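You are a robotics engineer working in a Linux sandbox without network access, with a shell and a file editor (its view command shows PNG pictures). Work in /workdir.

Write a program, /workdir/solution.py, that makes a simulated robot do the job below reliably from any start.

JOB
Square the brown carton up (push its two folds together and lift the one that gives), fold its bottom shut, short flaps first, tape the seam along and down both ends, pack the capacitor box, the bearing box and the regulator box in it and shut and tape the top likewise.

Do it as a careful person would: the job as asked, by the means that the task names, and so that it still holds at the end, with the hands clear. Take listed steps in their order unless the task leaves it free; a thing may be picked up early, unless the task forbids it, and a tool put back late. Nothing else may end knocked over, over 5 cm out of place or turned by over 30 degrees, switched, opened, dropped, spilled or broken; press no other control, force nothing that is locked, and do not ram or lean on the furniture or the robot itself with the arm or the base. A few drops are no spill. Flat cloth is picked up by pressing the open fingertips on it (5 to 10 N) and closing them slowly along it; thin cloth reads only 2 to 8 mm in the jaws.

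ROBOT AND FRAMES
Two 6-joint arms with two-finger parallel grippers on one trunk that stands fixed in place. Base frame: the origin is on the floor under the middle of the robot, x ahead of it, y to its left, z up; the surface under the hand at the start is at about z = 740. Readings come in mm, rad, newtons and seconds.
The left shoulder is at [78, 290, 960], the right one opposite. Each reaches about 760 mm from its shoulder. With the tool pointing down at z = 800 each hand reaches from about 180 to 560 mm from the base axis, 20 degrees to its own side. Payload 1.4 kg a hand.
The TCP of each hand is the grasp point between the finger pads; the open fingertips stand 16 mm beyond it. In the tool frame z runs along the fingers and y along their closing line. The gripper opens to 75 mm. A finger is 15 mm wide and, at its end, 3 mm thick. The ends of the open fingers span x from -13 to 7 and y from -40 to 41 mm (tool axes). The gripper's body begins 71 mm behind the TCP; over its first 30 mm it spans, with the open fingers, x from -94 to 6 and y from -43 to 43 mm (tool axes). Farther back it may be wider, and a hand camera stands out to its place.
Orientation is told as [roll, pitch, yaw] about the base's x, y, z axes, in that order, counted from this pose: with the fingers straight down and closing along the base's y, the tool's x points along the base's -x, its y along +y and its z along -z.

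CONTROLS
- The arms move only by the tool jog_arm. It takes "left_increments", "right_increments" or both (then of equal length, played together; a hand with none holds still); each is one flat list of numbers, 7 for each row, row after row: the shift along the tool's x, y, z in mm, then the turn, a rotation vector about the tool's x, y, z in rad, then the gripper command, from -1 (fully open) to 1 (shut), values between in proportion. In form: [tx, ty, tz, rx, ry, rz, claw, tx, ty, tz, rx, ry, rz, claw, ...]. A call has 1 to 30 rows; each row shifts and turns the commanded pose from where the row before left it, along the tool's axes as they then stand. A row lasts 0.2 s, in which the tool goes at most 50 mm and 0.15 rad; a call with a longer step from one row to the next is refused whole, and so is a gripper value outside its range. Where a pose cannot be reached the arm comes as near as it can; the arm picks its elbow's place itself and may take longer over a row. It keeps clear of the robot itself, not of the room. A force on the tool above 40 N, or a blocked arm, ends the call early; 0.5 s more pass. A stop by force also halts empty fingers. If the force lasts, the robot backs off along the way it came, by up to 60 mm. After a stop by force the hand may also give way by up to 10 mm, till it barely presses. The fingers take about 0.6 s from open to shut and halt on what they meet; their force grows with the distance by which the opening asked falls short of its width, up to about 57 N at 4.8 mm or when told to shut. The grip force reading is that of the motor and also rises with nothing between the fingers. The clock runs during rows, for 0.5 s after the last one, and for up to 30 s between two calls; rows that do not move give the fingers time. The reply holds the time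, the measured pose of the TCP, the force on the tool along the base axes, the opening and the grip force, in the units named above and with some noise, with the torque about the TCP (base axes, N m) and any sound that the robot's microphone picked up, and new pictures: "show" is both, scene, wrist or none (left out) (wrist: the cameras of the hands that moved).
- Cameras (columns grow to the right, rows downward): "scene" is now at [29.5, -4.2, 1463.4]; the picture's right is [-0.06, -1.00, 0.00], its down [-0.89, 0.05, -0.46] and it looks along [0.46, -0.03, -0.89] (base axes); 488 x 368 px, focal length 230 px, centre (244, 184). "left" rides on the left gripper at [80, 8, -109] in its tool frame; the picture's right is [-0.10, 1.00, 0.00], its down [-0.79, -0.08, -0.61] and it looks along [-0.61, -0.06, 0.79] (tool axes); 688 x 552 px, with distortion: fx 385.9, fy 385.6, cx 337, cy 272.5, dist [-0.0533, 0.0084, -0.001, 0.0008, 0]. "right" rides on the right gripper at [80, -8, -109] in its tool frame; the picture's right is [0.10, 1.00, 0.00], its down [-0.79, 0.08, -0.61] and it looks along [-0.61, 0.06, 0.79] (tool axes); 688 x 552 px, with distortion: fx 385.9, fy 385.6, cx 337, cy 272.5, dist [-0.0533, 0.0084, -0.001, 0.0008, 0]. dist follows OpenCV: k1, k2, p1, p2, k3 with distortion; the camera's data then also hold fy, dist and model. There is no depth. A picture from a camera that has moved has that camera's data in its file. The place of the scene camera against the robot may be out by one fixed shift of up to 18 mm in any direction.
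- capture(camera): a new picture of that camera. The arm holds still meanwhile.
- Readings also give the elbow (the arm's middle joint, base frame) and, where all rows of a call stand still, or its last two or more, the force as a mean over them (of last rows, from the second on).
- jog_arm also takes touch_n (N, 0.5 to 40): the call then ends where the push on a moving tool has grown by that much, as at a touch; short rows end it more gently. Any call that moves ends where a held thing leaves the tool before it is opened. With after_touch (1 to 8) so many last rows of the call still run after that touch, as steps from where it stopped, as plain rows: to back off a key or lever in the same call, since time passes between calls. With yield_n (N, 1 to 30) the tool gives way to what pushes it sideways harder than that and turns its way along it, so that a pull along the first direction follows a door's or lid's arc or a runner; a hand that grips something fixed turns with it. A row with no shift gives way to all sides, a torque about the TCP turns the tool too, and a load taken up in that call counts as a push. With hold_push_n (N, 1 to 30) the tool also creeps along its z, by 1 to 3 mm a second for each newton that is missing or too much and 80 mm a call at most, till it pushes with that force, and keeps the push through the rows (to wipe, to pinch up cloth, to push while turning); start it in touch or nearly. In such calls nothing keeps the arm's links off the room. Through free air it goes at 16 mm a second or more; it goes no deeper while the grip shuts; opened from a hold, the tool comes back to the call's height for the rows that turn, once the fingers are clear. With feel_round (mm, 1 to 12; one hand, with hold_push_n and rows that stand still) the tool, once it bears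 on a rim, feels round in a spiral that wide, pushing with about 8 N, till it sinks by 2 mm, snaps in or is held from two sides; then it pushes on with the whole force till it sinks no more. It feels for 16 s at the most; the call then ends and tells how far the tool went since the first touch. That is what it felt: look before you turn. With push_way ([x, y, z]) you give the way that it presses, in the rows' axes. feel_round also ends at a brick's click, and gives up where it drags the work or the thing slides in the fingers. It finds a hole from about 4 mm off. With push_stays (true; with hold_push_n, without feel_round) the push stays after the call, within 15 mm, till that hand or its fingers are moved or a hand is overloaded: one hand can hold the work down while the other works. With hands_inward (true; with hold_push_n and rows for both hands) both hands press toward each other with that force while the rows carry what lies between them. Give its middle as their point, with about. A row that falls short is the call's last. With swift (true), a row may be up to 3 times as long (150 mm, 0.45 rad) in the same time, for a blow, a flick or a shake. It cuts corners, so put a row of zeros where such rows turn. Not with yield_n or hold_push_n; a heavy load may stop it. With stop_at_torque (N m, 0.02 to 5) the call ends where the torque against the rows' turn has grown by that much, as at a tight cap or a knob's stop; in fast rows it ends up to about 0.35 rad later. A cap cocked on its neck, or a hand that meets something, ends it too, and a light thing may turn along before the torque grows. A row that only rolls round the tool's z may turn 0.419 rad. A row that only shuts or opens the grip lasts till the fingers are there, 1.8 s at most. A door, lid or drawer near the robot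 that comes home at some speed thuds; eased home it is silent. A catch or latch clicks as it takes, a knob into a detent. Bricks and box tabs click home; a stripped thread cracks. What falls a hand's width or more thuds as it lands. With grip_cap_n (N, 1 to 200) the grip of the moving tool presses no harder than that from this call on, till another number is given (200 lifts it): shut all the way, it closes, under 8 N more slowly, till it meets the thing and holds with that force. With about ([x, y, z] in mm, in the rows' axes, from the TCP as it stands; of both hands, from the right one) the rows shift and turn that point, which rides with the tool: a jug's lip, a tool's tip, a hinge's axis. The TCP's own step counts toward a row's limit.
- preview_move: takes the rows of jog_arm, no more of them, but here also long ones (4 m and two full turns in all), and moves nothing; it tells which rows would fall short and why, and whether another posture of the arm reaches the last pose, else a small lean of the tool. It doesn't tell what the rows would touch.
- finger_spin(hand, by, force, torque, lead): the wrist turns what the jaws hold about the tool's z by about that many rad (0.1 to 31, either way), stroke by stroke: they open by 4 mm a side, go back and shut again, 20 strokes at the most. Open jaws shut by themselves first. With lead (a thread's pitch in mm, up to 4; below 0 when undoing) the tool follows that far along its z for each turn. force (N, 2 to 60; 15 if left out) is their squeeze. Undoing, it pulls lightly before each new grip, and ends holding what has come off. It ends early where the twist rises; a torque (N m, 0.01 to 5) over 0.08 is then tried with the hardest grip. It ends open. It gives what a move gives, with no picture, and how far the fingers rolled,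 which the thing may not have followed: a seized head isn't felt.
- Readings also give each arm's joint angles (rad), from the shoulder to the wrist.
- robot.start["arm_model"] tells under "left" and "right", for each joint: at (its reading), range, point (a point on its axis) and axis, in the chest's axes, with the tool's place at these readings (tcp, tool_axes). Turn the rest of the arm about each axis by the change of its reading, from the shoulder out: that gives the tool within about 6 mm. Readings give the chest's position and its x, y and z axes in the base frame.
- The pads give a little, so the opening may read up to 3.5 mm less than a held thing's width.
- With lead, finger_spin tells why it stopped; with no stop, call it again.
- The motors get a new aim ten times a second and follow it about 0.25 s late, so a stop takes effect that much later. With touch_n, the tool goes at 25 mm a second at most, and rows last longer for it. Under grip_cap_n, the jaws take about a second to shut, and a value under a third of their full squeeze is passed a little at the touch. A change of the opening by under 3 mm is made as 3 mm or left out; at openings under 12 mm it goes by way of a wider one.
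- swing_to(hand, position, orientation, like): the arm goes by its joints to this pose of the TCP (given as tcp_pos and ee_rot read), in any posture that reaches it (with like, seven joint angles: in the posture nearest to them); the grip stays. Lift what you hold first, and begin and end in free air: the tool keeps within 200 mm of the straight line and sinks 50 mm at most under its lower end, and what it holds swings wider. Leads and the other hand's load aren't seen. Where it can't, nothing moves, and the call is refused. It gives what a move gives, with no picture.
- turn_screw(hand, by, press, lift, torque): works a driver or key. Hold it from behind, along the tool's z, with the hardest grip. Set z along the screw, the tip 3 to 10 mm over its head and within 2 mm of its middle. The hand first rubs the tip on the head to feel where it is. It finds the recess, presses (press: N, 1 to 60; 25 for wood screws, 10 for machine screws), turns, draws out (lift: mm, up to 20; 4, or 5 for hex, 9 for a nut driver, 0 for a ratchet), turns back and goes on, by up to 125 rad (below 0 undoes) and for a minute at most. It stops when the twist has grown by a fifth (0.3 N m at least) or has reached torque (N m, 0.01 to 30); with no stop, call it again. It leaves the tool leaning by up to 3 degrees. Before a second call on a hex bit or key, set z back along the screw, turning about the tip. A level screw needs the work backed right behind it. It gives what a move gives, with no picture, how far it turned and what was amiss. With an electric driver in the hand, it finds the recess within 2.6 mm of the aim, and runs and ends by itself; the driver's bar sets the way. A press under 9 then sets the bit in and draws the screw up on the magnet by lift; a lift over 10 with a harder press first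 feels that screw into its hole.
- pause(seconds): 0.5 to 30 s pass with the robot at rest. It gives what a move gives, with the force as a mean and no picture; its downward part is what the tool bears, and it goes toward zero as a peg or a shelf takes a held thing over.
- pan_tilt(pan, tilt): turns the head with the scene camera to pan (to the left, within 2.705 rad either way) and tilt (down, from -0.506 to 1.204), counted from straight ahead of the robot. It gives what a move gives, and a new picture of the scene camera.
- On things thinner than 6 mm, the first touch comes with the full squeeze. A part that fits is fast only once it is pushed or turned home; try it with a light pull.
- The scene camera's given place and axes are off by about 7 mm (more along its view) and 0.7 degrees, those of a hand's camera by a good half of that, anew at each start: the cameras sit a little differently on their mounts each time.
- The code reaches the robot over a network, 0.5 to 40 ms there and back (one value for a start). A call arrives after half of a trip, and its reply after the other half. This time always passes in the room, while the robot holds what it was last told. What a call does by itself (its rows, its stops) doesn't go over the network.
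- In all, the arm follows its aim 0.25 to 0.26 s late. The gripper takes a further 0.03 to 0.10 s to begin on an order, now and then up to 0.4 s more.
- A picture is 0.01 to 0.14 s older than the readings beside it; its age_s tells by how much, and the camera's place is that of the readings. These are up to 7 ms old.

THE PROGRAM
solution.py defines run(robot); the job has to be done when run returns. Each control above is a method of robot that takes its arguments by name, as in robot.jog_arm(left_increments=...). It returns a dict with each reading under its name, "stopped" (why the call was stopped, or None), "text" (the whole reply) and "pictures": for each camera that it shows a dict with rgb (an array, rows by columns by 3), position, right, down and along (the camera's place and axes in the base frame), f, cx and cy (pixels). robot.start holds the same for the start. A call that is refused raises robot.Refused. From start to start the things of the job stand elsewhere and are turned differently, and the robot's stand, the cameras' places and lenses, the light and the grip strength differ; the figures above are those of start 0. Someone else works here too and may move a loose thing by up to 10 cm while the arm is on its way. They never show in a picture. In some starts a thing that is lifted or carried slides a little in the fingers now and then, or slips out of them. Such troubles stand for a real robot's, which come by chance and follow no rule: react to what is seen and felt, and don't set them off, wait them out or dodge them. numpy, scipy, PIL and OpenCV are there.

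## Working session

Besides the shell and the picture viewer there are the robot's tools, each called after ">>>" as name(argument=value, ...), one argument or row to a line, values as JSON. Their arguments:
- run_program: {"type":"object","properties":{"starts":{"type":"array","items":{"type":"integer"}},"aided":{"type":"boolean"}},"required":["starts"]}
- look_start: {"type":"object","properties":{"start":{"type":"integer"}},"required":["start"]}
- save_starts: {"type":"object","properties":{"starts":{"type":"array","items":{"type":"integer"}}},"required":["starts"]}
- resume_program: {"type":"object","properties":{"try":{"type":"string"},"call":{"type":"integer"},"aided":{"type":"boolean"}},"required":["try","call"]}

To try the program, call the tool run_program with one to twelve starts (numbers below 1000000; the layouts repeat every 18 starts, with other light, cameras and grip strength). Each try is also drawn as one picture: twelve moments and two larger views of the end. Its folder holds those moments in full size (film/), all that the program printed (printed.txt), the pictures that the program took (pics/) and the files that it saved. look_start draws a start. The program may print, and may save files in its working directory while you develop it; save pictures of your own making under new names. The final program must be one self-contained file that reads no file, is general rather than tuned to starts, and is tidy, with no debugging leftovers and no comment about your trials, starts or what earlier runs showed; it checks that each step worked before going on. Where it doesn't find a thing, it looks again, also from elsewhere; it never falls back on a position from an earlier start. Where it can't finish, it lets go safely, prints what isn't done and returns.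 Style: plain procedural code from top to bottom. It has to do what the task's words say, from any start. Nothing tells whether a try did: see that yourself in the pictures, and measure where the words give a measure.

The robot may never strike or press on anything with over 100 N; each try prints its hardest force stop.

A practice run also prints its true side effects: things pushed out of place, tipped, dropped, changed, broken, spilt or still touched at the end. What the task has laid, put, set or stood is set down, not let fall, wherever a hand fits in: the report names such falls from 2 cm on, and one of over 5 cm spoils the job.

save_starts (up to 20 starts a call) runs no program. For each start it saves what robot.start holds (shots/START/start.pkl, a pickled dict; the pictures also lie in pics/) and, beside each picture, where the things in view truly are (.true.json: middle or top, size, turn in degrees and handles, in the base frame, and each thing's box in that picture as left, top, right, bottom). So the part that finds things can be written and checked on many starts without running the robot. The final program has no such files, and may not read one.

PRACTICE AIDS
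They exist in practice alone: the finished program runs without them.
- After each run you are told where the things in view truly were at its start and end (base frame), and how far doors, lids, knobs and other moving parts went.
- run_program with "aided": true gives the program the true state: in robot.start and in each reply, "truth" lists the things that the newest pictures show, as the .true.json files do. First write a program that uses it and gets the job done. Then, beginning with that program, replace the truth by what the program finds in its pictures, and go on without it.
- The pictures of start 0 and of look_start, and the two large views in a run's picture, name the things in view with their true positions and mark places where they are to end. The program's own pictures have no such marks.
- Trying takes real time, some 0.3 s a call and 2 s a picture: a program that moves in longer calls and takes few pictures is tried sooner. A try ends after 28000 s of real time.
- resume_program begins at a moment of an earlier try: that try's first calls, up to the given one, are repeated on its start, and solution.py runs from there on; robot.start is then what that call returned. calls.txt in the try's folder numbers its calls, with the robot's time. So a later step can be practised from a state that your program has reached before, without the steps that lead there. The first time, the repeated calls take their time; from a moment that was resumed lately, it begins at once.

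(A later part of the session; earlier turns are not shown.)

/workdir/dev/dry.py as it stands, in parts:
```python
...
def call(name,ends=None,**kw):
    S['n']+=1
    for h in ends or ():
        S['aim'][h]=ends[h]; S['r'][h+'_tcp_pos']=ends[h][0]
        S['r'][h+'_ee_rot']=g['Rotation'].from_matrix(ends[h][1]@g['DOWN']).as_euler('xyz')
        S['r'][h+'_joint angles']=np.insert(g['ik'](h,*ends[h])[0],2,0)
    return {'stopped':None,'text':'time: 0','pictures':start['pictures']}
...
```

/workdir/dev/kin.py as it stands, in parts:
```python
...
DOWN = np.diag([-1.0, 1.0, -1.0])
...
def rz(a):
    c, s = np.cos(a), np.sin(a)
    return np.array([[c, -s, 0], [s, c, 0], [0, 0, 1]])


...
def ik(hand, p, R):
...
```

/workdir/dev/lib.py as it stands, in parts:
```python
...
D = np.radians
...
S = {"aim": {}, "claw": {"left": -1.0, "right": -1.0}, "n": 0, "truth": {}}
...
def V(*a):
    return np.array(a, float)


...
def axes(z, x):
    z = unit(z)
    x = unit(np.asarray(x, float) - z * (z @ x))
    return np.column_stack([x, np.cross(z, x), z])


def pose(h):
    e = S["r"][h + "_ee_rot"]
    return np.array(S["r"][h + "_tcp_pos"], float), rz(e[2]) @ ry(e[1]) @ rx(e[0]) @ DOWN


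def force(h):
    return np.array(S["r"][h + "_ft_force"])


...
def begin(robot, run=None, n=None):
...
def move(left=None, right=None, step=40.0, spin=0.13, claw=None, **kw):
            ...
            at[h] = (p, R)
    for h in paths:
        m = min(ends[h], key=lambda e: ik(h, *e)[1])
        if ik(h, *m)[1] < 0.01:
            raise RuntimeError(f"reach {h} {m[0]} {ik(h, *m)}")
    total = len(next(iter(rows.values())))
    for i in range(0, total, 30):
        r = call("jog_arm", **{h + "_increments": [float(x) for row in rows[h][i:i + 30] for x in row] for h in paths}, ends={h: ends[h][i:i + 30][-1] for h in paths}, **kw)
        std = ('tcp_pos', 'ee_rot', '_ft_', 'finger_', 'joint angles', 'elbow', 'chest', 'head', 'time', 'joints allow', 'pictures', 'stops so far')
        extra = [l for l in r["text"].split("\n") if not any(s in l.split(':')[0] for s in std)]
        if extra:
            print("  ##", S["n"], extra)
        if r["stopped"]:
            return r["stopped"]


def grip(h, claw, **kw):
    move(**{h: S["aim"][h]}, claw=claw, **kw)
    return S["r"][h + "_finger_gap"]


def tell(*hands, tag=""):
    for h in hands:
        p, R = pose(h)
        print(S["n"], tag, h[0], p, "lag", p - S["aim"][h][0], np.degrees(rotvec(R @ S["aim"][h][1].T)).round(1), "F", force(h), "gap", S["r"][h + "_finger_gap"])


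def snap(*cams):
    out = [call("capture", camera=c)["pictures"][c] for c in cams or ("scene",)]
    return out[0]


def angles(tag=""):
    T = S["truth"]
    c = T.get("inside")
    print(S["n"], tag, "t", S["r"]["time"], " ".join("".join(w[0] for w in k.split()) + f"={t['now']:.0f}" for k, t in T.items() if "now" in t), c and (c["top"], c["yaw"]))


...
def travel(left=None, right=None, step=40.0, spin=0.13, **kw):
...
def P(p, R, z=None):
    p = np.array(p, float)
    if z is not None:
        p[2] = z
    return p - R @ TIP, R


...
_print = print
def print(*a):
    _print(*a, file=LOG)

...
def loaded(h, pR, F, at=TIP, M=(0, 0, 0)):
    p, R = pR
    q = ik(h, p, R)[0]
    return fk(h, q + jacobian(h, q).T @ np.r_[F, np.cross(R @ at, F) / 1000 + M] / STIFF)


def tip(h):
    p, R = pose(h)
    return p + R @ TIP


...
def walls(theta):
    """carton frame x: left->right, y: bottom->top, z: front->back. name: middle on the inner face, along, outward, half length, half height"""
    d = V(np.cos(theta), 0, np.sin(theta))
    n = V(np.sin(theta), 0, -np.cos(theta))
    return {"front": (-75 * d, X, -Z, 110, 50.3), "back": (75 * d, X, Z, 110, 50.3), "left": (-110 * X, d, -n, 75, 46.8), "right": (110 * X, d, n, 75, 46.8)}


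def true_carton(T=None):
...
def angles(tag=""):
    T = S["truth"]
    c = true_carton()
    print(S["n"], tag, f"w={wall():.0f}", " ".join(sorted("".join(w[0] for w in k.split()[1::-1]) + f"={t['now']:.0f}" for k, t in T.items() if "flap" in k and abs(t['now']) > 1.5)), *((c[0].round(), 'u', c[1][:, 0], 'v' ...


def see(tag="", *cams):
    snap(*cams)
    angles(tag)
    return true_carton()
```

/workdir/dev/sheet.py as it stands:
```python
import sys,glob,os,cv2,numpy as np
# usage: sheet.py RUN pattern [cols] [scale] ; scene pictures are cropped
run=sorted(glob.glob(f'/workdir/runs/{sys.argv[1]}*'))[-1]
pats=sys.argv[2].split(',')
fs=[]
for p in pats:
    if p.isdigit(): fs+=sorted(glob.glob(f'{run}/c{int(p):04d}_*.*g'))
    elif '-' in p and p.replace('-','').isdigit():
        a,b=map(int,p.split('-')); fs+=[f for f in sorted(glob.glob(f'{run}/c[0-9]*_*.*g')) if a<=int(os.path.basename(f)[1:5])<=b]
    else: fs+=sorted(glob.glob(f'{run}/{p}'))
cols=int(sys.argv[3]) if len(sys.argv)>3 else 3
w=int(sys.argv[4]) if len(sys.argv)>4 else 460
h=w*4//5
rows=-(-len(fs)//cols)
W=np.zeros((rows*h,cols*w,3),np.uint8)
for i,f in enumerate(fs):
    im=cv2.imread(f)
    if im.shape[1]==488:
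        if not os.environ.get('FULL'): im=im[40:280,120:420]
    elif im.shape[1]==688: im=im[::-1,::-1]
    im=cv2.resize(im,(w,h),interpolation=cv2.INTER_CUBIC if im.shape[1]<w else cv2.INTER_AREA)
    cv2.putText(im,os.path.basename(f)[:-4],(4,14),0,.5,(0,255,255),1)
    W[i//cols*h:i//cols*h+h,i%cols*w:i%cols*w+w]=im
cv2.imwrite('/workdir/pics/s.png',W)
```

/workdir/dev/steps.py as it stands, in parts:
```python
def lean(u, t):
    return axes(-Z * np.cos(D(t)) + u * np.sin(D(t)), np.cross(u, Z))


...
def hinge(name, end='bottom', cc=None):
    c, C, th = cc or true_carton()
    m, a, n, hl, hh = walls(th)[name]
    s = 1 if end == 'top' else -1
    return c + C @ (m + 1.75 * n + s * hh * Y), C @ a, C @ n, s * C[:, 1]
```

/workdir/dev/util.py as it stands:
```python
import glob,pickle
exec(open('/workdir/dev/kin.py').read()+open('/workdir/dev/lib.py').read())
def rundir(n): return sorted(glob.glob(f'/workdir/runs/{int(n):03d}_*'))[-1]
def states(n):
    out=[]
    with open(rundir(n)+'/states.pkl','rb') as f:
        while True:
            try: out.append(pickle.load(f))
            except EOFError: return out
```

```bash
cd /workdir && ./l; python3 dev/sheet.py 026 40-80 3 460
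```

```text
/workdir/runs/026_start17
42 (60, 0, 40, 45, -103) w=58  [365. -54. 866.] u [-0.24 -0.97  0.  ] v [-0. -0. -1.]
    [1.8 0.3 0.3] [-2.2  0.  -0.8]
43 (75, 0, 40, 45, -97) w=64  [370. -57. 866.] u [-0.09 -1.    0.  ] v [-0. -0. -1.]
    [ 2.2 -0.8  0.7] [-1.7 -0.3 -0.8]
44 (90, 5, 35) w=68 br=2 [381. -57. 866.] u [ 0.16 -0.99  0.  ] v [-0. -0. -1.]
    [ 0.3  0.1 -2.3] [-2.7 -0.3 -0.1]
45 (90, 25, 35) w=72 bl=3 br=5 [392. -50. 866.] u [ 0.36 -0.93  0.  ] v [-0. -0. -1.]
    [-2.1  2.6 -0.5] [-0.1 -0.7  0.9]
46 (90, 45, 35) w=70 bl=6 br=9 [392. -46. 866.] u [ 0.54 -0.84  0.  ] v [ 0. -0. -1.]
    [-3.2  4.   0.7] [ 1.1 -3.8  1.6]
47 (90, 70, 35, 30) w=40 bl=2 br=2 [391. -52. 866.] u [ 0.79 -0.61  0.  ] v [ 0. -0. -1.]
    [-1.6  0.5  0.4] [-0.9 -1.5 -0.2]
48 (90, 90, 35, 10) w=45 bl=2 [408. -61. 866.] u [ 0.84 -0.55  0.  ] v [-0. -0. -1.]
    [-4.2  0.9  0.6] [-4.8 -1.6 -1.1]
50 (90, 70, 35, 10) w=49  [411. -62. 868.] u [ 0.84 -0.55  0.  ] v [-0.02 -0.03 -1.  ]
    [-1.4  0.  -1.7] [-0.8  0.3 -1.9]
51 (90, 45, 35, 10) w=57  [413. -73. 867.] u [ 0.84 -0.55  0.  ] v [-0.01 -0.01 -1.  ]
    [-3.6  0.8 -1.9] [-0.8  0.4 -1.8]
52 (90, 10, 45, 30) w=62  [416. -80. 866.] u [ 0.84 -0.55 -0.  ] v [-0. -0. -1.]
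    [ 3.4 -0.6  0.3] [0.  0.6 0.1]
54 (90, 70, 35, 0) w=56 bf=2 tb=2 [418. -64. 866.] u [ 0.82 -0.58  0.  ] v [ 0. -0. -1.]
    [-3.8  1.5 -0.4] [-3.5 -1.4  1.2]
55 (90, 100, 35, 0) w=52 bf=7 bl=-2 tb=2 [424. -63. 866.] u [ 0.85 -0.53 -0.  ] v [-0. -0. -1.]
    [-0.5  1.   1. ] [-1.3 -1.8  7.4]
56 (90, 120, 30, 0) w=51 bf=8 bl=-3 tb=5 tf=-2 [426. -60. 866.] u [ 0.85 -0.53  0.  ] v [-0. -0. -1.]
    [-3.5  2.  -0.7] [-3.  -3.1 12.4]
57 (90, 135, 30, 0) w=51 bf=8 bl=-2 tb=7 tf=-4 tr=-2 [428. -57. 866.] u [ 0.85 -0.53 -0.  ] v [-0. -0. -1.]
    [ 0.1 -0.6  0.2] [-3.4 -2.1 13.2]
59 (90, 90, 35, 0) w=51  [430. -58. 867.] u [ 0.89 -0.46  0.  ] v [-0.   -0.01 -1.  ]
    [-1.9  0.2 -0.6] [-2.7  1.1 -1.7]
61 (90, 30, 45, 20) w=58  [433. -67. 866.] u [ 0.89 -0.46  0.  ] v [ 0. -0. -1.]
    [ 2.9 -0.9  0.7] [3.8 0.3 0.8]
```

View /workdir/pics/s.png

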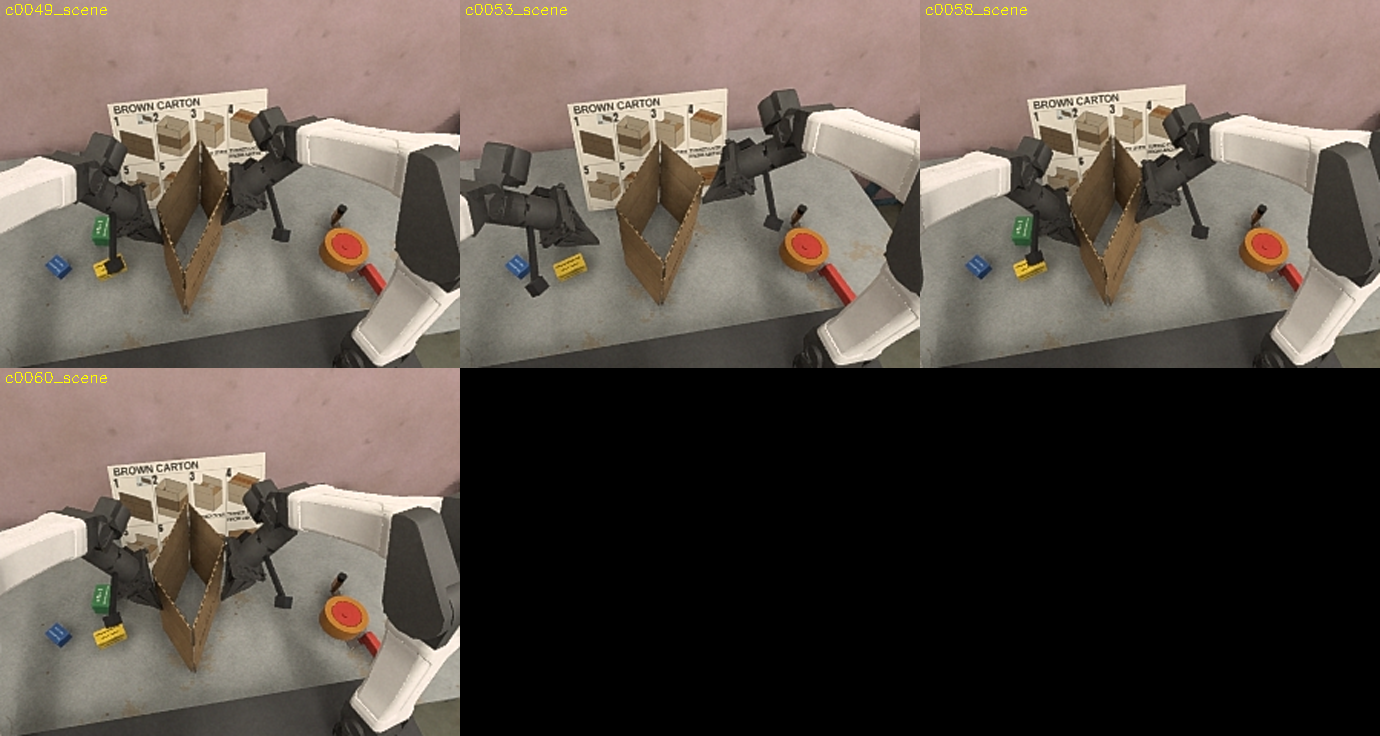

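```bash
cd /workdir/dev
cat > e11.py <<'E'
def run(robot):
    begin(robot,'023_start17',39)
    h,a,n,up=hinge('front'); RL=axes(-Z*np.cos(D(45))+a*np.sin(D(45)),-a)
    g=h-60*a+50*Z
    travel((g+45*Z-45*a+V(-50,60,10),RL)); move((g+45*Z-45*a,RL));grip('right',1)
    move((g,RL)); grip('left',1)
    move((V(300,20,g[2]-3),rz(D(14))@RL),step=15); see('held')
    c,C,th=true_carton(); c=c+C@(walls(th)['front'][0]+75*Z)
    def pt(th,al,t,s=-25,r=55):
        cc=c+C@(-walls(D(th))['front'][0]-75*Z)
        h,a,n,up=hinge('right',cc=(cc,C,D(th)))
        return P(h+s*a+r*(Z*np.cos(D(al))-n*np.sin(D(al)))+5*(n*np.cos(D(al))+Z*np.sin(D(al))),axes(-Z*np.cos(D(t))+Y*np.sin(D(t)),-Y))
    p,R=pt(58,-30,45); travel(right=(p+50*Z,R)); move(right=(p,R))
    for w in ((60,0,40),(75,0,40),(90,5,35),(90,25,35),(90,45,35),(90,70,30,-15),(90,90,20,0),(90,70,30,0),(90,45,35,0),(90,10,45,0),(90,70,30,0),(90,100,15,0),(90,120,5,0),(90,135,0,0),(90,150,0,0),(90,165,0,0),(90,90,15,0),(90,30,35,0)):
        move(right=pt(*w),step=10); angles(w); print('   ',force('left'),force('right'))
        if w[1] in (165,10,30): snap('scene')
E
./mk steps.py e11.py
```

```text
dry end 69
```

>>> resume_program(
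  try="023_start17",
  call=39,
  aided=true,
)

```text
start 17: the program ran to its end; ended at 72 s after 7 calls; force stops 0; side effects: spares left bottom is still touched; picture: runs/027_start17/film.png
truly, at the start (base frame, mm): brown carton middle [290.0, -25.0, 742.0], turned -90.0 degrees; capacitor box middle [392.0, 158.0, 758.0], turned -68.0 degrees; brown carton inside top [245.0, -25.0, 818.0], turned -90.0 degrees; bearing box middle [414.0, 297.0, 754.0], turned 44.0 degrees; regulator box middle [501.0, 176.0, 762.0], turned 169.0 degrees; brown carton left wall middle [290.0, 10.0, 748.0], turned to 2.0 degrees (shut 90.0, open 0.0); brown carton front bottom flap middle [201.0, -25.0, 742.0], turned to 0.0 degrees (shut 90.0, open 0.0); brown carton left bottom flap middle [205.0, 10.0, 748.0], turned to 0.0 degrees (shut 90.0, open 0.0); brown carton back wall middle [290.0, -175.0, 751.0], turned to 178.0 degrees (shut 90.0, open 0.0); brown carton back bottom flap middle [201.0, -175.0, 751.0], turned to 0.0 degrees (shut 90.0, open 0.0); brown carton left top flap middle [375.0, 10.0, 748.0], turned to 0.0 degrees (shut 90.0, open 0.0); brown carton front top flap middle [379.0, -25.0, 742.0], turned to 0.0 degrees (shut 90.0, open 0.0); brown carton back top flap middle [379.0, -175.0, 751.0], turned to 0.0 degrees (shut 90.0, open 0.0); carton leaflet middle [669.0, -100.0, 873.0], turned -90.0 degrees; red tape gun middle [304.0, -466.0, 769.0], turned 10.0 degrees
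truly, at the end (base frame, mm): brown carton middle [259.0, -82.0, 866.0], turned -92.0 degrees; capacitor box middle [390.0, 161.0, 758.0], turned -72.0 degrees; brown carton inside top [336.0, -85.0, 911.0], turned -92.0 degrees; bearing box middle [414.0, 297.0, 754.0], turned 44.0 degrees; regulator box middle [501.0, 176.0, 762.0], turned 169.0 degrees; brown carton left bottom flap middle [334.0, -2.0, 951.0], turned to 1.5 degrees (shut 90.0, open 0.0); brown carton left wall middle [335.0, -1.0, 866.0], turned to 68.0 degrees (shut 90.0, open 0.0); brown carton front bottom flap middle [260.0, -82.0, 955.0], turned to 1.3 degrees (shut 90.0, open 0.0); brown carton left top flap middle [335.0, 0.0, 782.0], turned to -1.4 degrees (shut 90.0, open 0.0); brown carton back bottom flap middle [399.0, -143.0, 955.0], turned to 1.4 degrees (shut 90.0, open 0.0); brown carton front top flap middle [259.0, -82.0, 778.0], turned to 0.3 degrees (shut 90.0, open 0.0); brown carton back wall middle [400.0, -143.0, 866.0], turned to 112.0 degrees (shut 90.0, open 0.0); red tape gun middle [304.0, -466.0, 769.0], turned 10.0 degrees; brown carton right bottom flap middle [324.0, -224.0, 951.0], turned to -0.0 degrees (shut 90.0, open 0.0); brown carton back top flap middle [399.0, -143.0, 778.0], turned to 1.1 degrees (shut 90.0, open 0.0); brown carton right wall middle [325.0, -224.0, 866.0], turned to 68.0 degrees (shut 90.0, open 0.0)
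truly, parts that move: brown carton left wall turns from 90 (shut) to 0 (open) degrees: 2 at the start, 2 to 68 on the way, 68 at the end; brown carton front bottom flap turns from 90 (shut) to 0 (open) degrees: 0 at the start, -0.3 to 1.3 on the way, 1.3 at the end; brown carton left bottom flap turns from 90 (shut) to 0 (open) degrees: 0 at the start, 0 to 1.7 on the way, 1.5 at the end; brown carton back wall turns from 90 (shut) to 0 (open) degrees: 178 at the start, 112 to 178 on the way, 112 at the end; brown carton back bottom flap turns from 90 (shut) to 0 (open) degrees: 0 at the start, 0 to 1.4 on the way, 1.4 at the end; brown carton left top flap turns from 90 (shut) to 0 (open) degrees: 0 at the start, -1.4 to 0 on the way, -1.4 at the end; brown carton front top flap turns from 90 (shut) to 0 (open) degrees: 0 at the start, 0 to 1.5 on the way, 0.3 at the end; brown carton back top flap turns from 90 (shut) to 0 (open) degrees: 0 at the start, 0 to 1.2 on the way, 1.1 at the end
```

```bash
cd /workdir && ./l; python3 dev/sheet.py 027 40-80 4 380
```

```text
/workdir/runs/027_start17
  ## 42 ['left_mean force: [-2.09, 0.82, -0.96]', 'right_mean force: [0.45, -0.3, 0.93]']
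  ## 44 ['left_mean force: [0.32, 0.5, 0.4]', 'right_mean force: [0.11, -0.05, 0.89]']
46 held w=68  [ 330. -112.  866.] u [-0.04 -1.   -0.  ] v [-0.  0. -1.]
Traceback (most recent call last):
  File "solution.py", line 279, in run
    f(robot)
    ~^^^^^^^
  File "solution.py", line 406, in run
    p,R=pt(58,-30,45); travel(right=(p+50*Z,R)); move(right=(p,R))
                       ~~~~~~^^^^^^^^^^^^^^^^^^
  File "solution.py", line 230, in travel
    w = [S["aim"][h]] + joint_path(h, S["aim"][h], g, 12)
                        ~~~~~~~~~~^^^^^^^^^^^^^^^^^^^^^^^
  File "solution.py", line 222, in joint_path
    raise RuntimeError(f"reach {h} {b[0]} {qb} {m}")
RuntimeError: reach right [ 279.45 -258.87 1019.48] [-0.2  -0.12  1.86  1.6   0.81 -1.86] -0.06976045678119713
```

View /workdir/pics/s.png

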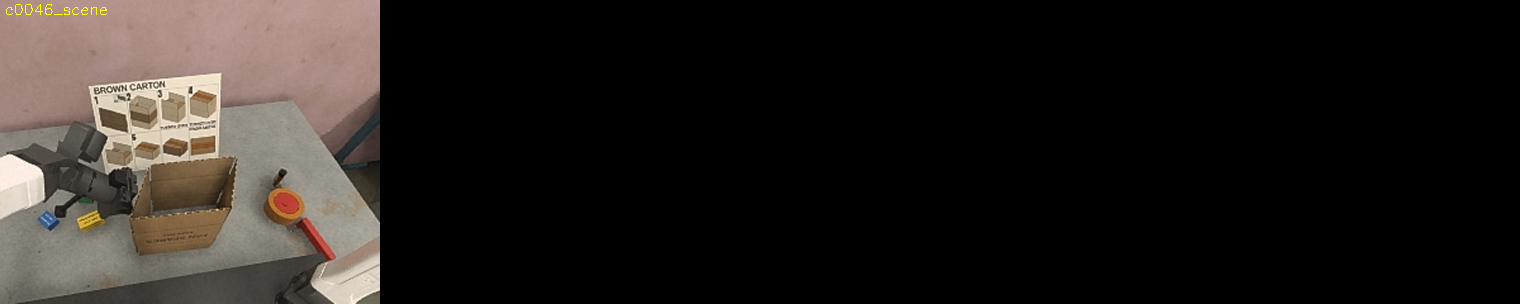

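```bash
cd /workdir/dev && python3 - <<'E'
s=open('e11.py').read()
s=s.replace("g=h-60*a+50*Z","g=h-30*a+52*Z").replace("travel((g+45*Z-45*a+V(-50,60,10),RL)); move((g+45*Z-45*a,RL));","travel((g+60*Z+V(-50,120,0),RL)); move((g+60*Z,RL));").replace("V(300,20,g[2]-3)","V(300,-10,g[2]-3)").replace("+Y*np.sin(D(t)),-Y))","+Y*np.sin(D(t))+X*max(0,t-30)/40,-Y))")
open('e11.py','w').write(s)
s=open('lib.py').read()
s=s.replace("'stops so far')","'stops so far', 'mean force')")
open('lib.py','w').write(s)
E
./mk steps.py e11.py; python3 -c "import mujoco"; python3 -c "import matplotlib"; python3 -c "import numba"; which gcc cc g++
```

```text
dry end 69Traceback (most recent call last):
  File "<string>", line 1, in <module>
    import matplotlib
ModuleNotFoundError: No module named 'matplotlib'
Traceback (most recent call last):
  File "<string>", line 1, in <module>
    import numba
ModuleNotFoundError: No module named 'numba'
which: no gcc in (/usr/local/sbin:/usr/local/bin:/usr/sbin:/usr/bin:/sbin:/bin)
which: no cc in (/usr/local/sbin:/usr/local/bin:/usr/sbin:/usr/bin:/sbin:/bin)
which: no g++ in (/usr/local/sbin:/usr/local/bin:/usr/sbin:/usr/bin:/sbin:/bin)
```

>>> resume_program(
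  try="023_start17",
  call=39,
  aided=true,
)

```text
start 17: the program ran to its end; ended at 98 s after 30 calls; force stops 0; side effects: spares front bottom is still touched; picture: runs/028_start17/film.png
truly, at the start (base frame, mm): brown carton middle [290.0, -25.0, 742.0], turned -90.0 degrees; capacitor box middle [392.0, 158.0, 758.0], turned -68.0 degrees; brown carton inside top [245.0, -25.0, 818.0], turned -90.0 degrees; bearing box middle [414.0, 297.0, 754.0], turned 44.0 degrees; regulator box middle [501.0, 176.0, 762.0], turned 169.0 degrees; brown carton left wall middle [290.0, 10.0, 748.0], turned to 2.0 degrees (shut 90.0, open 0.0); brown carton front bottom flap middle [201.0, -25.0, 742.0], turned to 0.0 degrees (shut 90.0, open 0.0); brown carton left bottom flap middle [205.0, 10.0, 748.0], turned to 0.0 degrees (shut 90.0, open 0.0); brown carton back wall middle [290.0, -175.0, 751.0], turned to 178.0 degrees (shut 90.0, open 0.0); brown carton back bottom flap middle [201.0, -175.0, 751.0], turned to 0.0 degrees (shut 90.0, open 0.0); brown carton left top flap middle [375.0, 10.0, 748.0], turned to 0.0 degrees (shut 90.0, open 0.0); brown carton front top flap middle [379.0, -25.0, 742.0], turned to 0.0 degrees (shut 90.0, open 0.0); brown carton back top flap middle [379.0, -175.0, 751.0], turned to 0.0 degrees (shut 90.0, open 0.0); carton leaflet middle [669.0, -100.0, 873.0], turned -90.0 degrees; red tape gun middle [304.0, -466.0, 769.0], turned 10.0 degrees
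truly, at the end (base frame, mm): brown carton middle [309.0, -35.0, 866.0], turned -89.0 degrees; capacitor box middle [390.0, 161.0, 758.0], turned -72.0 degrees; bearing box middle [414.0, 297.0, 754.0], turned 44.0 degrees; regulator box middle [501.0, 176.0, 762.0], turned 169.0 degrees; brown carton right bottom flap middle [388.0, -129.0, 948.0], turned to 25.0 degrees (shut 90.0, open 0.0); brown carton front bottom flap middle [310.0, -34.0, 955.0], turned to 1.4 degrees (shut 90.0, open 0.0); brown carton left bottom flap middle [383.0, 78.0, 951.0], turned to -0.0 degrees (shut 90.0, open 0.0); brown carton right wall middle [389.0, -145.0, 866.0], turned to 89.2 degrees (shut 90.0, open 0.0); brown carton back bottom flap middle [463.0, -33.0, 955.0], turned to -0.2 degrees (shut 90.0, open 0.0); brown carton back wall middle [463.0, -33.0, 866.0], turned to 90.8 degrees (shut 90.0, open 0.0); brown carton front top flap middle [309.0, -34.0, 778.0], turned to 0.4 degrees (shut 90.0, open 0.0); brown carton right top flap middle [389.0, -145.0, 782.0], turned to -0.0 degrees (shut 90.0, open 0.0); brown carton back top flap middle [462.0, -33.0, 778.0], turned to 1.4 degrees (shut 90.0, open 0.0); carton leaflet middle [669.0, -100.0, 873.0], turned -90.0 degrees; red tape gun middle [304.0, -466.0, 769.0], turned 10.0 degrees
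truly, parts that move: brown carton left wall turns from 90 (shut) to 0 (open) degrees: 2 at the start, 2 to 64.2 on the way, 64.2 at the end; brown carton front bottom flap turns from 90 (shut) to 0 (open) degrees: 0 at the start, -0.9 to 3.1 on the way, 1.4 at the end; brown carton left bottom flap turns from 90 (shut) to 0 (open) degrees: 0 at the start, 0 to 0 on the way, -0 at the end; brown carton back wall turns from 90 (shut) to 0 (open) degrees: 178 at the start, 84.1 to 178 on the way, 90.8 at the end; brown carton back bottom flap turns from 90 (shut) to 0 (open) degrees: 0 at the start, -0.2 to 1.4 on the way, -0.2 at the end; brown carton left top flap turns from 90 (shut) to 0 (open) degrees: 0 at the start, 0 to 0 on the way, 0 at the end; brown carton front top flap turns from 90 (shut) to 0 (open) degrees: 0 at the start, -3.1 to 1.5 on the way, 0.4 at the end; brown carton back top flap turns from 90 (shut) to 0 (open) degrees: 0 at the start, -0.1 to 4.9 on the way, 1.4 at the end
```

```bash
cd /workdir && ./l; python3 dev/sheet.py 028 40-80 4 380; python3 -c "import mujoco; print(mujoco.__version__)"
```

```text
/workdir/runs/028_start17
46 held w=64 bf=2 [371. -78. 866.] u [-0.02 -1.    0.  ] v [-0. -0. -1.]
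49 (60, 0, 40) w=64 bf=2 [371. -78. 866.] u [-0.02 -1.    0.  ] v [-0. -0. -1.]
    [1.5 0.2 3.4] [-0.7 -0.6 -1.1]
50 (75, 0, 40) w=64 bf=2 br=2 [371. -78. 866.] u [-0.02 -1.    0.  ] v [-0. -0. -1.]
    [2.4 0.8 3.4] [-2.7 -1.6 -0.8]
51 (90, 5, 35) w=74 bf=2 br=8 [377. -66. 866.] u [-0.02 -1.    0.  ] v [-0. -0. -1.]
    [2.4 0.  3.1] [-0.2 -0.9  0.3]
52 (90, 25, 35) w=88 bf=2 br=11 [380. -48. 866.] u [-0.01 -1.    0.  ] v [-0. -0. -1.]
    [2.1 1.1 3.1] [-1.8 -4.7  0.1]
53 (90, 45, 35) w=93 bf=2 br=12 [382. -40. 866.] u [-0.01 -1.    0.  ] v [ 0. -0. -1.]
    [1.2 2.1 3.4] [ 0.3 -6.4  3.1]
54 (90, 70, 30, -15) w=96 br=17 tb=2 [387. -30. 866.] u [ 0.01 -1.    0.  ] v [ 0. -0. -1.]
    [0.5 4.9 5.7] [-1.9 -9.7  3. ]
55 (90, 90, 20, 0) w=96 br=27 tb=3 tf=-2 [390. -29. 866.] u [ 0.01 -1.   -0.  ] v [-0.  0. -1.]
    [-0.5  4.3  3.8] [ -4.5 -10.6   7. ]
56 (90, 70, 30, 0) w=96 br=27 tb=4 [390. -28. 866.] u [ 0.01 -1.    0.  ] v [-0. -0. -1.]
    [1.1 4.5 4.9] [ 3.4 -3.9  0.6]
57 (90, 45, 35, 0) w=95 br=23 tb=2 [390. -29. 866.] u [ 0.01 -1.    0.  ] v [-0. -0. -1.]
    [1.6 2.8 5. ] [ 1.9 -1.   1.5]
58 (90, 10, 45, 0) w=91 br=11 [389. -35. 866.] u [ 0.01 -1.    0.  ] v [-0. -0. -1.]
    [1.4 2.  3.8] [ 2.6  0.2 -0.3]
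60 (90, 70, 30, 0) w=95 br=18 [388. -29. 866.] u [ 0.02 -1.   -0.  ] v [-0.  0. -1.]
    [1.1 2.9 3.9] [-1.6 -8.   1.6]
61 (90, 100, 15, 0) w=95 br=31 tb=2 [390. -28. 866.] u [ 0.02 -1.   -0.  ] v [-0.  0. -1.]
    [0.  3.8 3.5] [-1.  -9.   9.9]
62 (90, 120, 5, 0) w=95 br=40 tb=4 tf=-2 [391. -27. 866.] u [ 0.02 -1.   -0.  ] v [-0.  0. -1.]
    [-0.7  5.2  4.8] [-0.8 -7.2 13.3]
63 (90, 135, 0, 0) w=94 br=45 tb=4 tf=-3 [391. -27. 866.] u [ 0.03 -1.   -0.  ] v [-0.  0. -1.]
    [-0.7  5.4  4.2] [-0.5 -6.7 16.8]
64 (90, 150, 0, 0) w=94 br=49 tb=4 tf=-3 [391. -27. 866.] u [ 0.04 -1.   -0.  ] v [-0.  0. -1.]
    [1.2 3.2 4.5] [ 0.7 -4.1 17.4]
65 (90, 165, 0, 0) w=93 br=49 tb=5 tf=-3 [391. -27. 866.] u [ 0.05 -1.   -0.  ] v [-0.  0. -1.]
    [1.4 1.4 3. ] [-1.3 -0.7 21.2]
67 (90, 90, 15, 0) w=93 br=49 tb=2 [387. -26. 867.] u [ 0.04 -1.   -0.  ] v [-0.  0. -1.]
    [0.3 5.8 5.1] [ 2.  -6.9 -0.8]
68 (90, 30, 35, 0) w=89 br=25 [386. -34. 866.] u [ 0.02 -1.    0.  ] v [-0. -0. -1.]
    [0.5 2.  4.3] [-0.1  1.  -0.3]
3.10.0
```

View /workdir/pics/s.png

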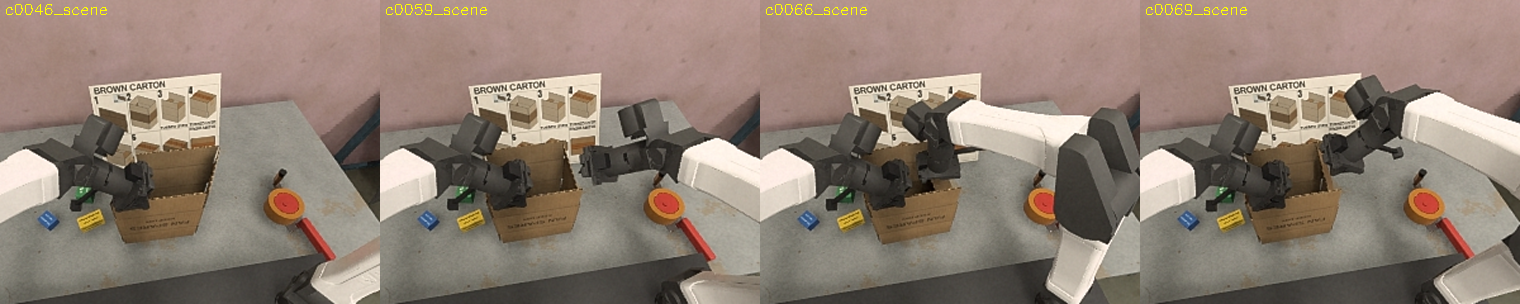

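```bash
cd /workdir/dev && cat > e12.py <<'E'
def run(robot):
    begin(robot,'028_start17',69)
    def pt(al,t,F,s=0,r=62):
        h,a,n,up=hinge('right')
        nn=n*np.cos(D(al))+Z*np.sin(D(al))
        return loaded('right',P(h+s*a+r*(Z*np.cos(D(al))-n*np.sin(D(al)))+5*nn,axes(-Z*np.cos(D(t))+Y*np.sin(D(t))+X*max(0,t-30)/40,-Y)),-F*nn)
    for w in ((25,35,0),(40,35,5),(55,35,5),(70,30,5),(90,20,5),(90,20,0),(70,30,0),(45,35,0),(30,35,0),(50,35,0),(70,30,3),(90,20,5),(105,15,5),(120,5,5),(90,20,0),(55,35,0),(90,20,3),(120,5,5),(135,0,5),(150,0,5),(165,-5,5),(120,0,0),(90,15,0),(60,35,0)):
        move(right=pt(*w),step=10); angles(w); h,a,n,up=hinge('right'); d=tip('right')-h
        print('   ',force('right'),'r %.0f M %.2f'%(np.hypot(d@n,d[2]),np.cross(d,force('right'))@a/1000))
        if w[0] in (165,30,60): snap('scene')
E
./mk steps.py e12.py
```

```text
dry end 96
```

>>> resume_program(
  try="028_start17",
  call=69,
  aided=true,
)

```text
start 17: the program ran to its end; ended at 126 s after 27 calls; force stops 0; side effects: spares front bottom is still touched; picture: runs/029_start17/film.png
truly, at the start (base frame, mm): brown carton middle [290.0, -25.0, 742.0], turned -90.0 degrees; capacitor box middle [392.0, 158.0, 758.0], turned -68.0 degrees; brown carton inside top [245.0, -25.0, 818.0], turned -90.0 degrees; bearing box middle [414.0, 297.0, 754.0], turned 44.0 degrees; regulator box middle [501.0, 176.0, 762.0], turned 169.0 degrees; brown carton left wall middle [290.0, 10.0, 748.0], turned to 2.0 degrees (shut 90.0, open 0.0); brown carton front bottom flap middle [201.0, -25.0, 742.0], turned to 0.0 degrees (shut 90.0, open 0.0); brown carton left bottom flap middle [205.0, 10.0, 748.0], turned to 0.0 degrees (shut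 90.0, open 0.0); brown carton back wall middle [290.0, -175.0, 751.0], turned to 178.0 degrees (shut 90.0, open 0.0); brown carton back bottom flap middle [201.0, -175.0, 751.0], turned to 0.0 degrees (shut 90.0, open 0.0); brown carton left top flap middle [375.0, 10.0, 748.0], turned to 0.0 degrees (shut 90.0, open 0.0); brown carton front top flap middle [379.0, -25.0, 742.0], turned to 0.0 degrees (shut 90.0, open 0.0); brown carton back top flap middle [379.0, -175.0, 751.0], turned to 0.0 degrees (shut 90.0, open 0.0); carton leaflet middle [669.0, -100.0, 873.0], turned -90.0 degrees; red tape gun middle [304.0, -466.0, 769.0], turned 10.0 degrees
truly, at the end (base frame, mm): brown carton middle [297.0, -50.0, 868.0], turned -92.0 degrees; capacitor box middle [390.0, 161.0, 758.0], turned -72.0 degrees; brown carton inside top [374.0, -52.0, 913.0], turned -92.0 degrees; bearing box middle [414.0, 297.0, 754.0], turned 44.0 degrees; regulator box middle [501.0, 176.0, 762.0], turned 169.0 degrees; brown carton front bottom flap middle [298.0, -48.0, 957.0], turned to 1.8 degrees (shut 90.0, open 0.0); brown carton right bottom flap middle [372.0, -132.0, 902.0], turned to 111.5 degrees (shut 90.0, open 0.0); brown carton right wall middle [369.0, -168.0, 870.0], turned to 87.2 degrees (shut 90.0, open 0.0); brown carton back bottom flap middle [450.0, -62.0, 957.0], turned to -0.6 degrees (shut 90.0, open 0.0); brown carton left bottom flap middle [379.0, 56.0, 951.0], turned to -0.0 degrees (shut 90.0, open 0.0); brown carton back wall middle [450.0, -64.0, 868.0], turned to 92.8 degrees (shut 90.0, open 0.0); brown carton left wall middle [378.0, 55.0, 866.0], turned to 87.2 degrees (shut 90.0, open 0.0); brown carton front top flap middle [297.0, -51.0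, 779.0], turned to 0.8 degrees (shut 90.0, open 0.0); brown carton back top flap middle [449.0, -65.0, 779.0], turned to 0.5 degrees (shut 90.0, open 0.0); brown carton left top flap middle [378.0, 54.0, 781.0], turned to -1.3 degrees (shut 90.0, open 0.0); carton leaflet middle [669.0, -100.0, 873.0], turned -90.0 degrees
truly, parts that move: brown carton left wall turns from 90 (shut) to 0 (open) degrees: 2 at the start, 2 to 95.9 on the way, 87.2 at the end; brown carton front bottom flap turns from 90 (shut) to 0 (open) degrees: 0 at the start, -0.9 to 3.1 on the way, 1.8 at the end; brown carton left bottom flap turns from 90 (shut) to 0 (open) degrees: 0 at the start, 0 to 0 on the way, -0 at the end; brown carton back wall turns from 90 (shut) to 0 (open) degrees: 178 at the start, 84.1 to 178 on the way, 92.8 at the end; brown carton back bottom flap turns from 90 (shut) to 0 (open) degrees: 0 at the start, -0.6 to 1.4 on the way, -0.6 at the end; brown carton left top flap turns from 90 (shut) to 0 (open) degrees: 0 at the start, -1.3 to 0 on the way, -1.3 at the end; brown carton front top flap turns from 90 (shut) to 0 (open) degrees: 0 at the start, -3.1 to 1.5 on the way, 0.8 at the end; brown carton back top flap turns from 90 (shut) to 0 (open) degrees: 0 at the start, -0.1 to 4.9 on the way, 0.5 at the end
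```

```bash
cd /workdir && ./l | sed 's/ u \[.*//' | paste - - ; python3 dev/sheet.py 029 40-100 3 380
```

```text
/workdir/runs/029_start17	70 (25, 35, 0) w=89 br=25 [386. -34. 866.]
    [-2.3 -1.3 -1.9] r 61 M 0.04	71 (40, 35, 5) w=92 br=37 [386. -30. 866.]
    [-0.1 -1.8  0.9] r 62 M 0.12	72 (55, 35, 5) w=92 br=49 [386. -30. 866.]
    [-0.3 -2.7  4. ] r 62 M 0.30	73 (70, 30, 5) w=92 br=67 [386. -30. 866.]
    [-3.3 -2.8  1.1] r 62 M 0.13	74 (90, 20, 5) w=92 br=90 [386. -30. 866.]
    [-0.9  0.   3.4] r 61 M 0.21	75 (90, 20, 0) w=92 br=89 [386. -30. 866.]
    [-0.3 -1.   0.9] r 62 M 0.06	76 (70, 30, 0) w=92 br=67 [386. -30. 866.]
    [1.5 1.5 1.5] r 61 M 0.05	77 (45, 35, 0) w=90 br=46 [386. -33. 866.]
    [1.4 0.  0.1] r 63 M 0.01	78 (30, 35, 0) w=90 br=46 [386. -33. 866.]
    [-0.9 -0.1 -3. ] r 55 M -0.07	80 (50, 35, 0) w=90 br=46 [386. -33. 866.]
    [-0.1 -0.7  1.4] r 65 M 0.09	81 (70, 30, 3) w=88 bf=2 br=68 [386. -36. 866.]
    [-3.  -1.7  0.3] r 62 M 0.06	82 (90, 20, 5) w=88 bf=2 br=92 [386. -36. 866.]
    [-3.6 -0.4  2.2] r 62 M 0.14	83 (105, 15, 5) w=88 bf=2 br=108 [386. -36. 866.]
    [-1.4 -0.6  2.8] r 59 M 0.15	84 (120, 5, 5) w=87 br=126 [385. -38. 866.]
    [-1.5 -1.3  1.8] r 59 M 0.05	85 (90, 20, 0) w=87 bf=2 br=91 [385. -38. 866.]
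    [3.7 2.  1.4] r 60 M 0.08	86 (55, 35, 0) w=87 bf=2 br=64 [385. -38. 866.]
    [3.1 1.5 1.3] r 61 M 0.00	87 (90, 20, 3) w=88 bf=2 br=92 [385. -38. 866.]
    [-3.6 -2.7  0.7] r 55 M 0.05	88 (120, 5, 5) w=87 bf=2 br=128 [385. -38. 866.]
    [-1.9 -1.6  3.1] r 52 M 0.09	89 (135, 0, 5) w=86 br=135 [384. -40. 866.]
    [-2.7  0.   2.9] r 55 M 0.12	90 (150, 0, 5) w=86 br=140 [376. -52. 866.]
    [2.7 4.5 2.8] r 69 M 0.37	91 (165, -5, 5) w=85 bf=2 br=146 [369. -64. 869.]
    [1.4 4.9 3.9] r 73 M 0.46	93 (120, 0, 0) w=0 bf=2 br=130 [373. -58. 868.]
    [-1.4 -2.   0. ] r 57 M -0.07	94 (90, 15, 0) w=0 bf=2 br=114 [373. -57. 868.]
    [3.9 2.9 1. ] r 60 M 0.05	95 (60, 35, 0) w=0 bf=2 br=112 [373. -57. 868.]
    [2.6 1.9 0.8] r 60 M -0.03	
```

View /workdir/pics/s.png

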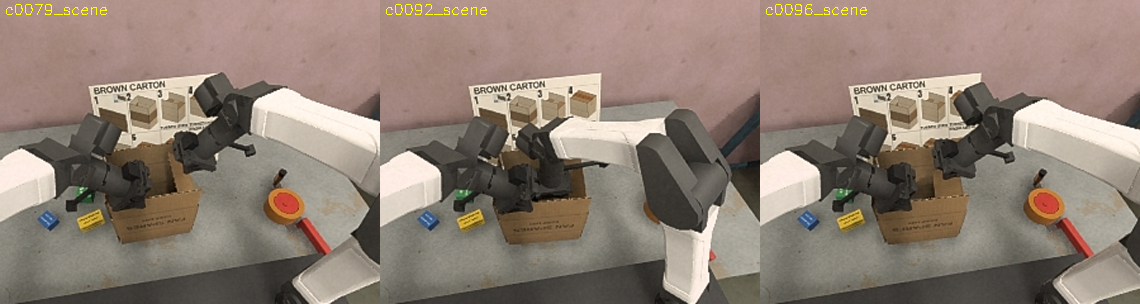

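```bash
cd /workdir/dev
cat > s1.py <<'E'
exec(open('util.py').read())
ROLLER=V(141.5,-50.5,0)
def gunpose(roller,s,lam):
    gx=-Z*np.cos(D(lam))-s*np.sin(D(lam)); gy=-s*np.cos(D(lam))+Z*np.sin(D(lam))
    G=np.column_stack([gx,gy,np.cross(gx,gy)]); return roller-G@ROLLER,G
def grasp(gam,flip,gx=-55):
    return V(gx,-17,-8),axes(-Z*np.cos(D(gam))+X*np.sin(D(gam)),X*flip)
if __name__=='__main__':
  for flip in (1,-1):
   for gam in (-20,0,20,40):
    for az in (90,120,150,180):
        best=[]
        for cx in range(330,500,40):
          for cy in range(-300,151,50):
            s=rz(D(az))@X; c=V(cx,cy,0); m=9
            g,Rg=grasp(gam,flip)
            for top in (917,844):
              for d,z,lam in ((-126,-60,-20),(-126,12,-10),(0,12,20),(120,12,55),(126,-60,55),(126,-60,25)):
                o,G=gunpose(c+s*d+Z*(top+z),s,lam)
                p=o+G@g
                m=min(m,ik('right',p,G@Rg)[1],(p[0]-200)/200)
            best.append((round(m,2),cx,cy))
        best.sort(reverse=True)
        if best[0][0]>0: _print(flip,gam,az,[(float(a),b,c) for a,b,c in best[:3]],sum(b[0]>.15 for b in best))
E
python3 s1.py; ls ../runs/00[345]*/ | head -80 | tr '\n' ' '; ls ../pics
```

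```text
1 -20 150 [(0.07, 490, 150), (0.03, 450, 150), (-0.05, 490, 100)] 0
1 0 90 [(0.33, 490, -250), (0.31, 490, -300), (0.28, 490, -200)] 15
1 0 120 [(0.49, 490, 0), (0.45, 490, -50), (0.43, 490, 50)] 18
1 0 150 [(0.23, 490, 50), (0.19, 490, 100), (0.11, 450, 150)] 2
1 20 90 [(0.42, 490, -300), (0.36, 490, -250), (0.36, 450, -300)] 14
1 20 120 [(0.58, 490, -150), (0.54, 490, -100), (0.52, 490, -200)] 27
1 40 120 [(0.3, 410, -150), (0.22, 410, -200), (0.2, 370, -200)] 3
../runs/003_start0/: calls.txt film film.png pics printed.txt solution.py  ../runs/004_start17/: c0004_scene.png c0006_right.png c0008_right.png c0010_right.png c0012_right.png c0022_left.png c0023_right.png c0024_scene.png c0027_scene.png c0029_scene.png c0031_scene.png c0033_scene.png c0035_scene.png c0037_scene.png c0039_scene.png c0041_scene.png c0043_scene.png c0045_scene.png c0047_scene.png c0049_scene.png c0050_left.png c0051_right.png c0053_scene.png c0055_scene.png calls.txt film film.png pics printed.txt solution.py states.pkl  ../runs/005_start17/: c0002_scene.png c0010_left.png c0011_right.png c0012_scene.png c0015_scene.png c0017_scene.png c0019_scene.png c0021_scene.png c0023_scene.png c0025_scene.png c0027_scene.png c0029_scene.png c0031_scene.png c0033_scene.png c0035_scene.png c0037_scene.png c0038_left.png c0039_right.png c0041_scene.png c0043_scene.png calls.txt film film.png pics printed.txt solution.py states.pkl all0.png
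all1.png
m0.png
m1.png
s.png
```

```bash
cd /workdir && python3 dev/sheet.py 004 6,8,10,12 2 600
```

```text
(no output)
```

View /workdir/pics/s.png

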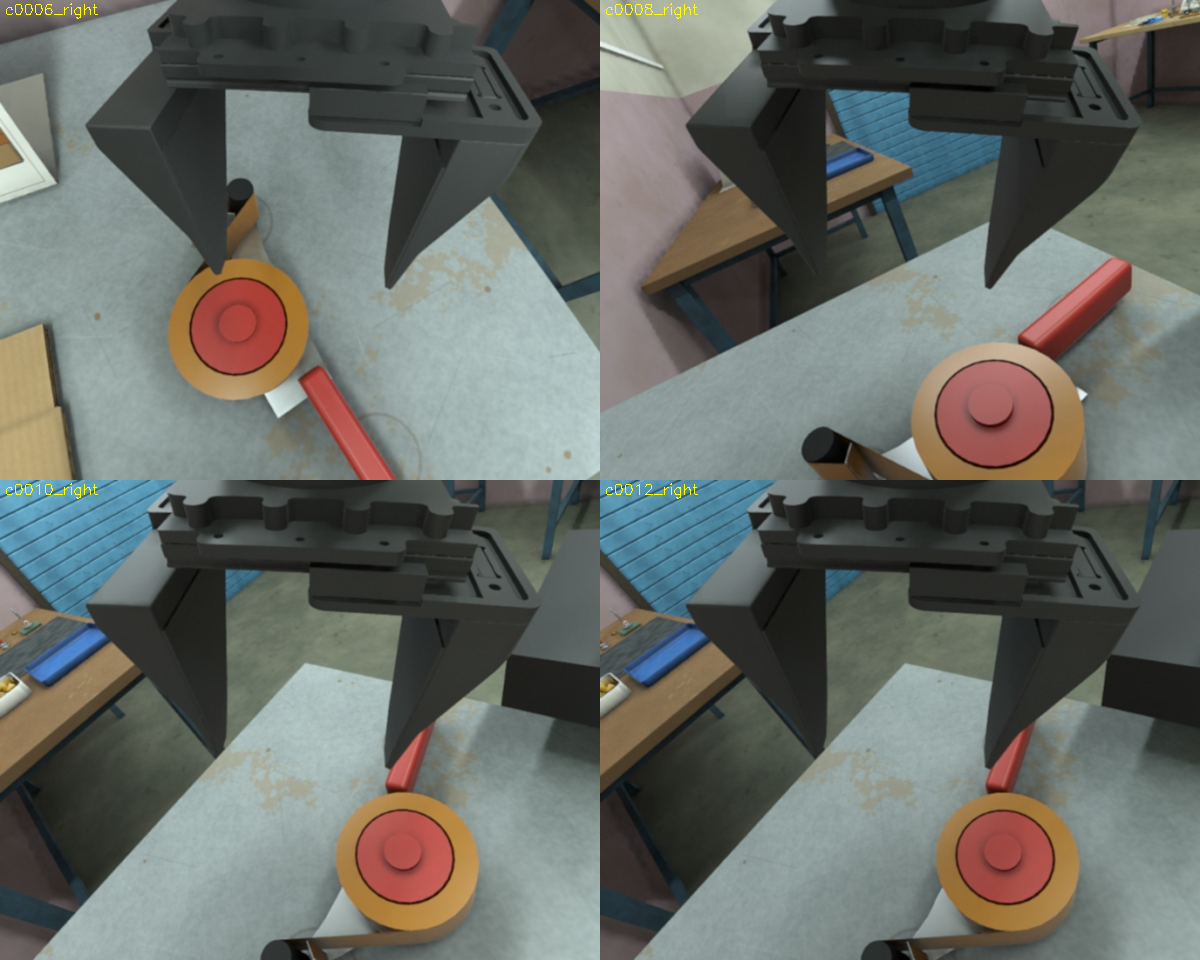

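```bash
cd /workdir/dev && cat >> steps.py <<'E'


ROLLER = V(141.5, -50.5, 0)


def gunpose(roller, s, lam):
    gx = -Z * np.cos(D(lam)) - s * np.sin(D(lam)); gy = -s * np.cos(D(lam)) + Z * np.sin(D(lam))
    G = np.column_stack([gx, gy, np.cross(gx, gy)]); o = roller - G @ ROLLER
    return o + G @ S['grasp'][0], G @ S['grasp'][1]


def take_gun(gam=0, gx=-45, off=-12):
    t = S['truth']['red tape gun']; G = rz(D(t['yaw'])); o = V(*t['centre'])
    S['grasp'] = g, Rg = V(gx, -17, -8), axes(-Z * np.cos(D(gam)) + X * np.sin(D(gam)), X)
    p, R = o + G @ g, rz(D(off)) @ G @ Rg
    S['gunhome'] = p, R
    travel(right=(p + 120 * Z, R), claw=-1); move(right=(p, R), step=20); tell('right')
    grip('right', 1); tell('right'); print(S['truth']['red tape gun'])
    move(right=(p + 150 * Z, R), step=20); call('pause', seconds=1); tell('right'); print(S['r']['right_ft_torque'], S['truth']['red tape gun'])


def gun(tag=''):
    t = S['truth'].get('red tape gun'); p, R = pose('right'); G = R @ S['grasp'][1].T; o = p - G @ S['grasp'][0]
    print(S['n'], tag, 'roller', (o + G @ ROLLER).round(), 'F', force('right'), 'gap', S['r']['right_finger_gap'], t and ((G.T @ (t['centre'] - o)).round().tolist(), (G.T @ (t['handles'][0] - o)).round().tolist()))
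E
cat > e13.py <<'E'
def run(robot):
    begin(robot)
    call('pan_tilt',pan=-0.3,tilt=1.0)
    travel(P(V(450,20,790),lean(-Y,30)),(V(300,-400,950),DOWN),claw=1)
    move(loaded('left',P(V(450,20,747),lean(-Y,30)),-15*Z))
    take_gun()
    travel(right=gunpose(V(400,-300,830),Y,20)); gun(); snap()
    for z in (780,770,765,760,750,745):
        move(right=gunpose(V(400,-300,z),Y,20),step=10); gun(z)
    snap()
    for y in range(-280,-139,20):
        move(right=gunpose(V(400,y,745),Y,20),step=10); gun(y)
    snap()
    for l in (0,-20,-30,-40,-50,-60):
        move(right=gunpose(V(400,-140,745),Y,l),step=10); gun(l)
    snap()
    for z in (770,800,850):
        move(right=gunpose(V(400,-140,z),Y,-50),step=10); gun(z)
    snap(); print(list(S['truth'])); print(S['r']['text'])
E
START=16 ./mk steps.py e13.py
```

```text
Traceback (most recent call last):
  File "/workdir/solution.py", line 279, in run
    f(robot)
    ~^^^^^^^
  File "/workdir/solution.py", line 423, in run
    take_gun()
    ~~~~~~~~^^
  File "/workdir/solution.py", line 410, in take_gun
    travel(right=(p + 120 * Z, R), claw=-1); move(right=(p, R), step=20); tell('right')
    ~~~~~~^^^^^^^^^^^^^^^^^^^^^^^^^^^^^^^^^
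  File "/workdir/solution.py", line 230, in travel
    w = [S["aim"][h]] + joint_path(h, S["aim"][h], g, 12)
                        ~~~~~~~~~~^^^^^^^^^^^^^^^^^^^^^^^
  File "/workdir/solution.py", line 222, in joint_path
    raise RuntimeError(f"reach {h} {b[0]} {qb} {m}")
RuntimeError: reach right [ 332.64 -494.56  881.  ] [-0.7   0.18  2.03  0.93  1.57  2.48] -0.41642425715167786

dry end 3
```

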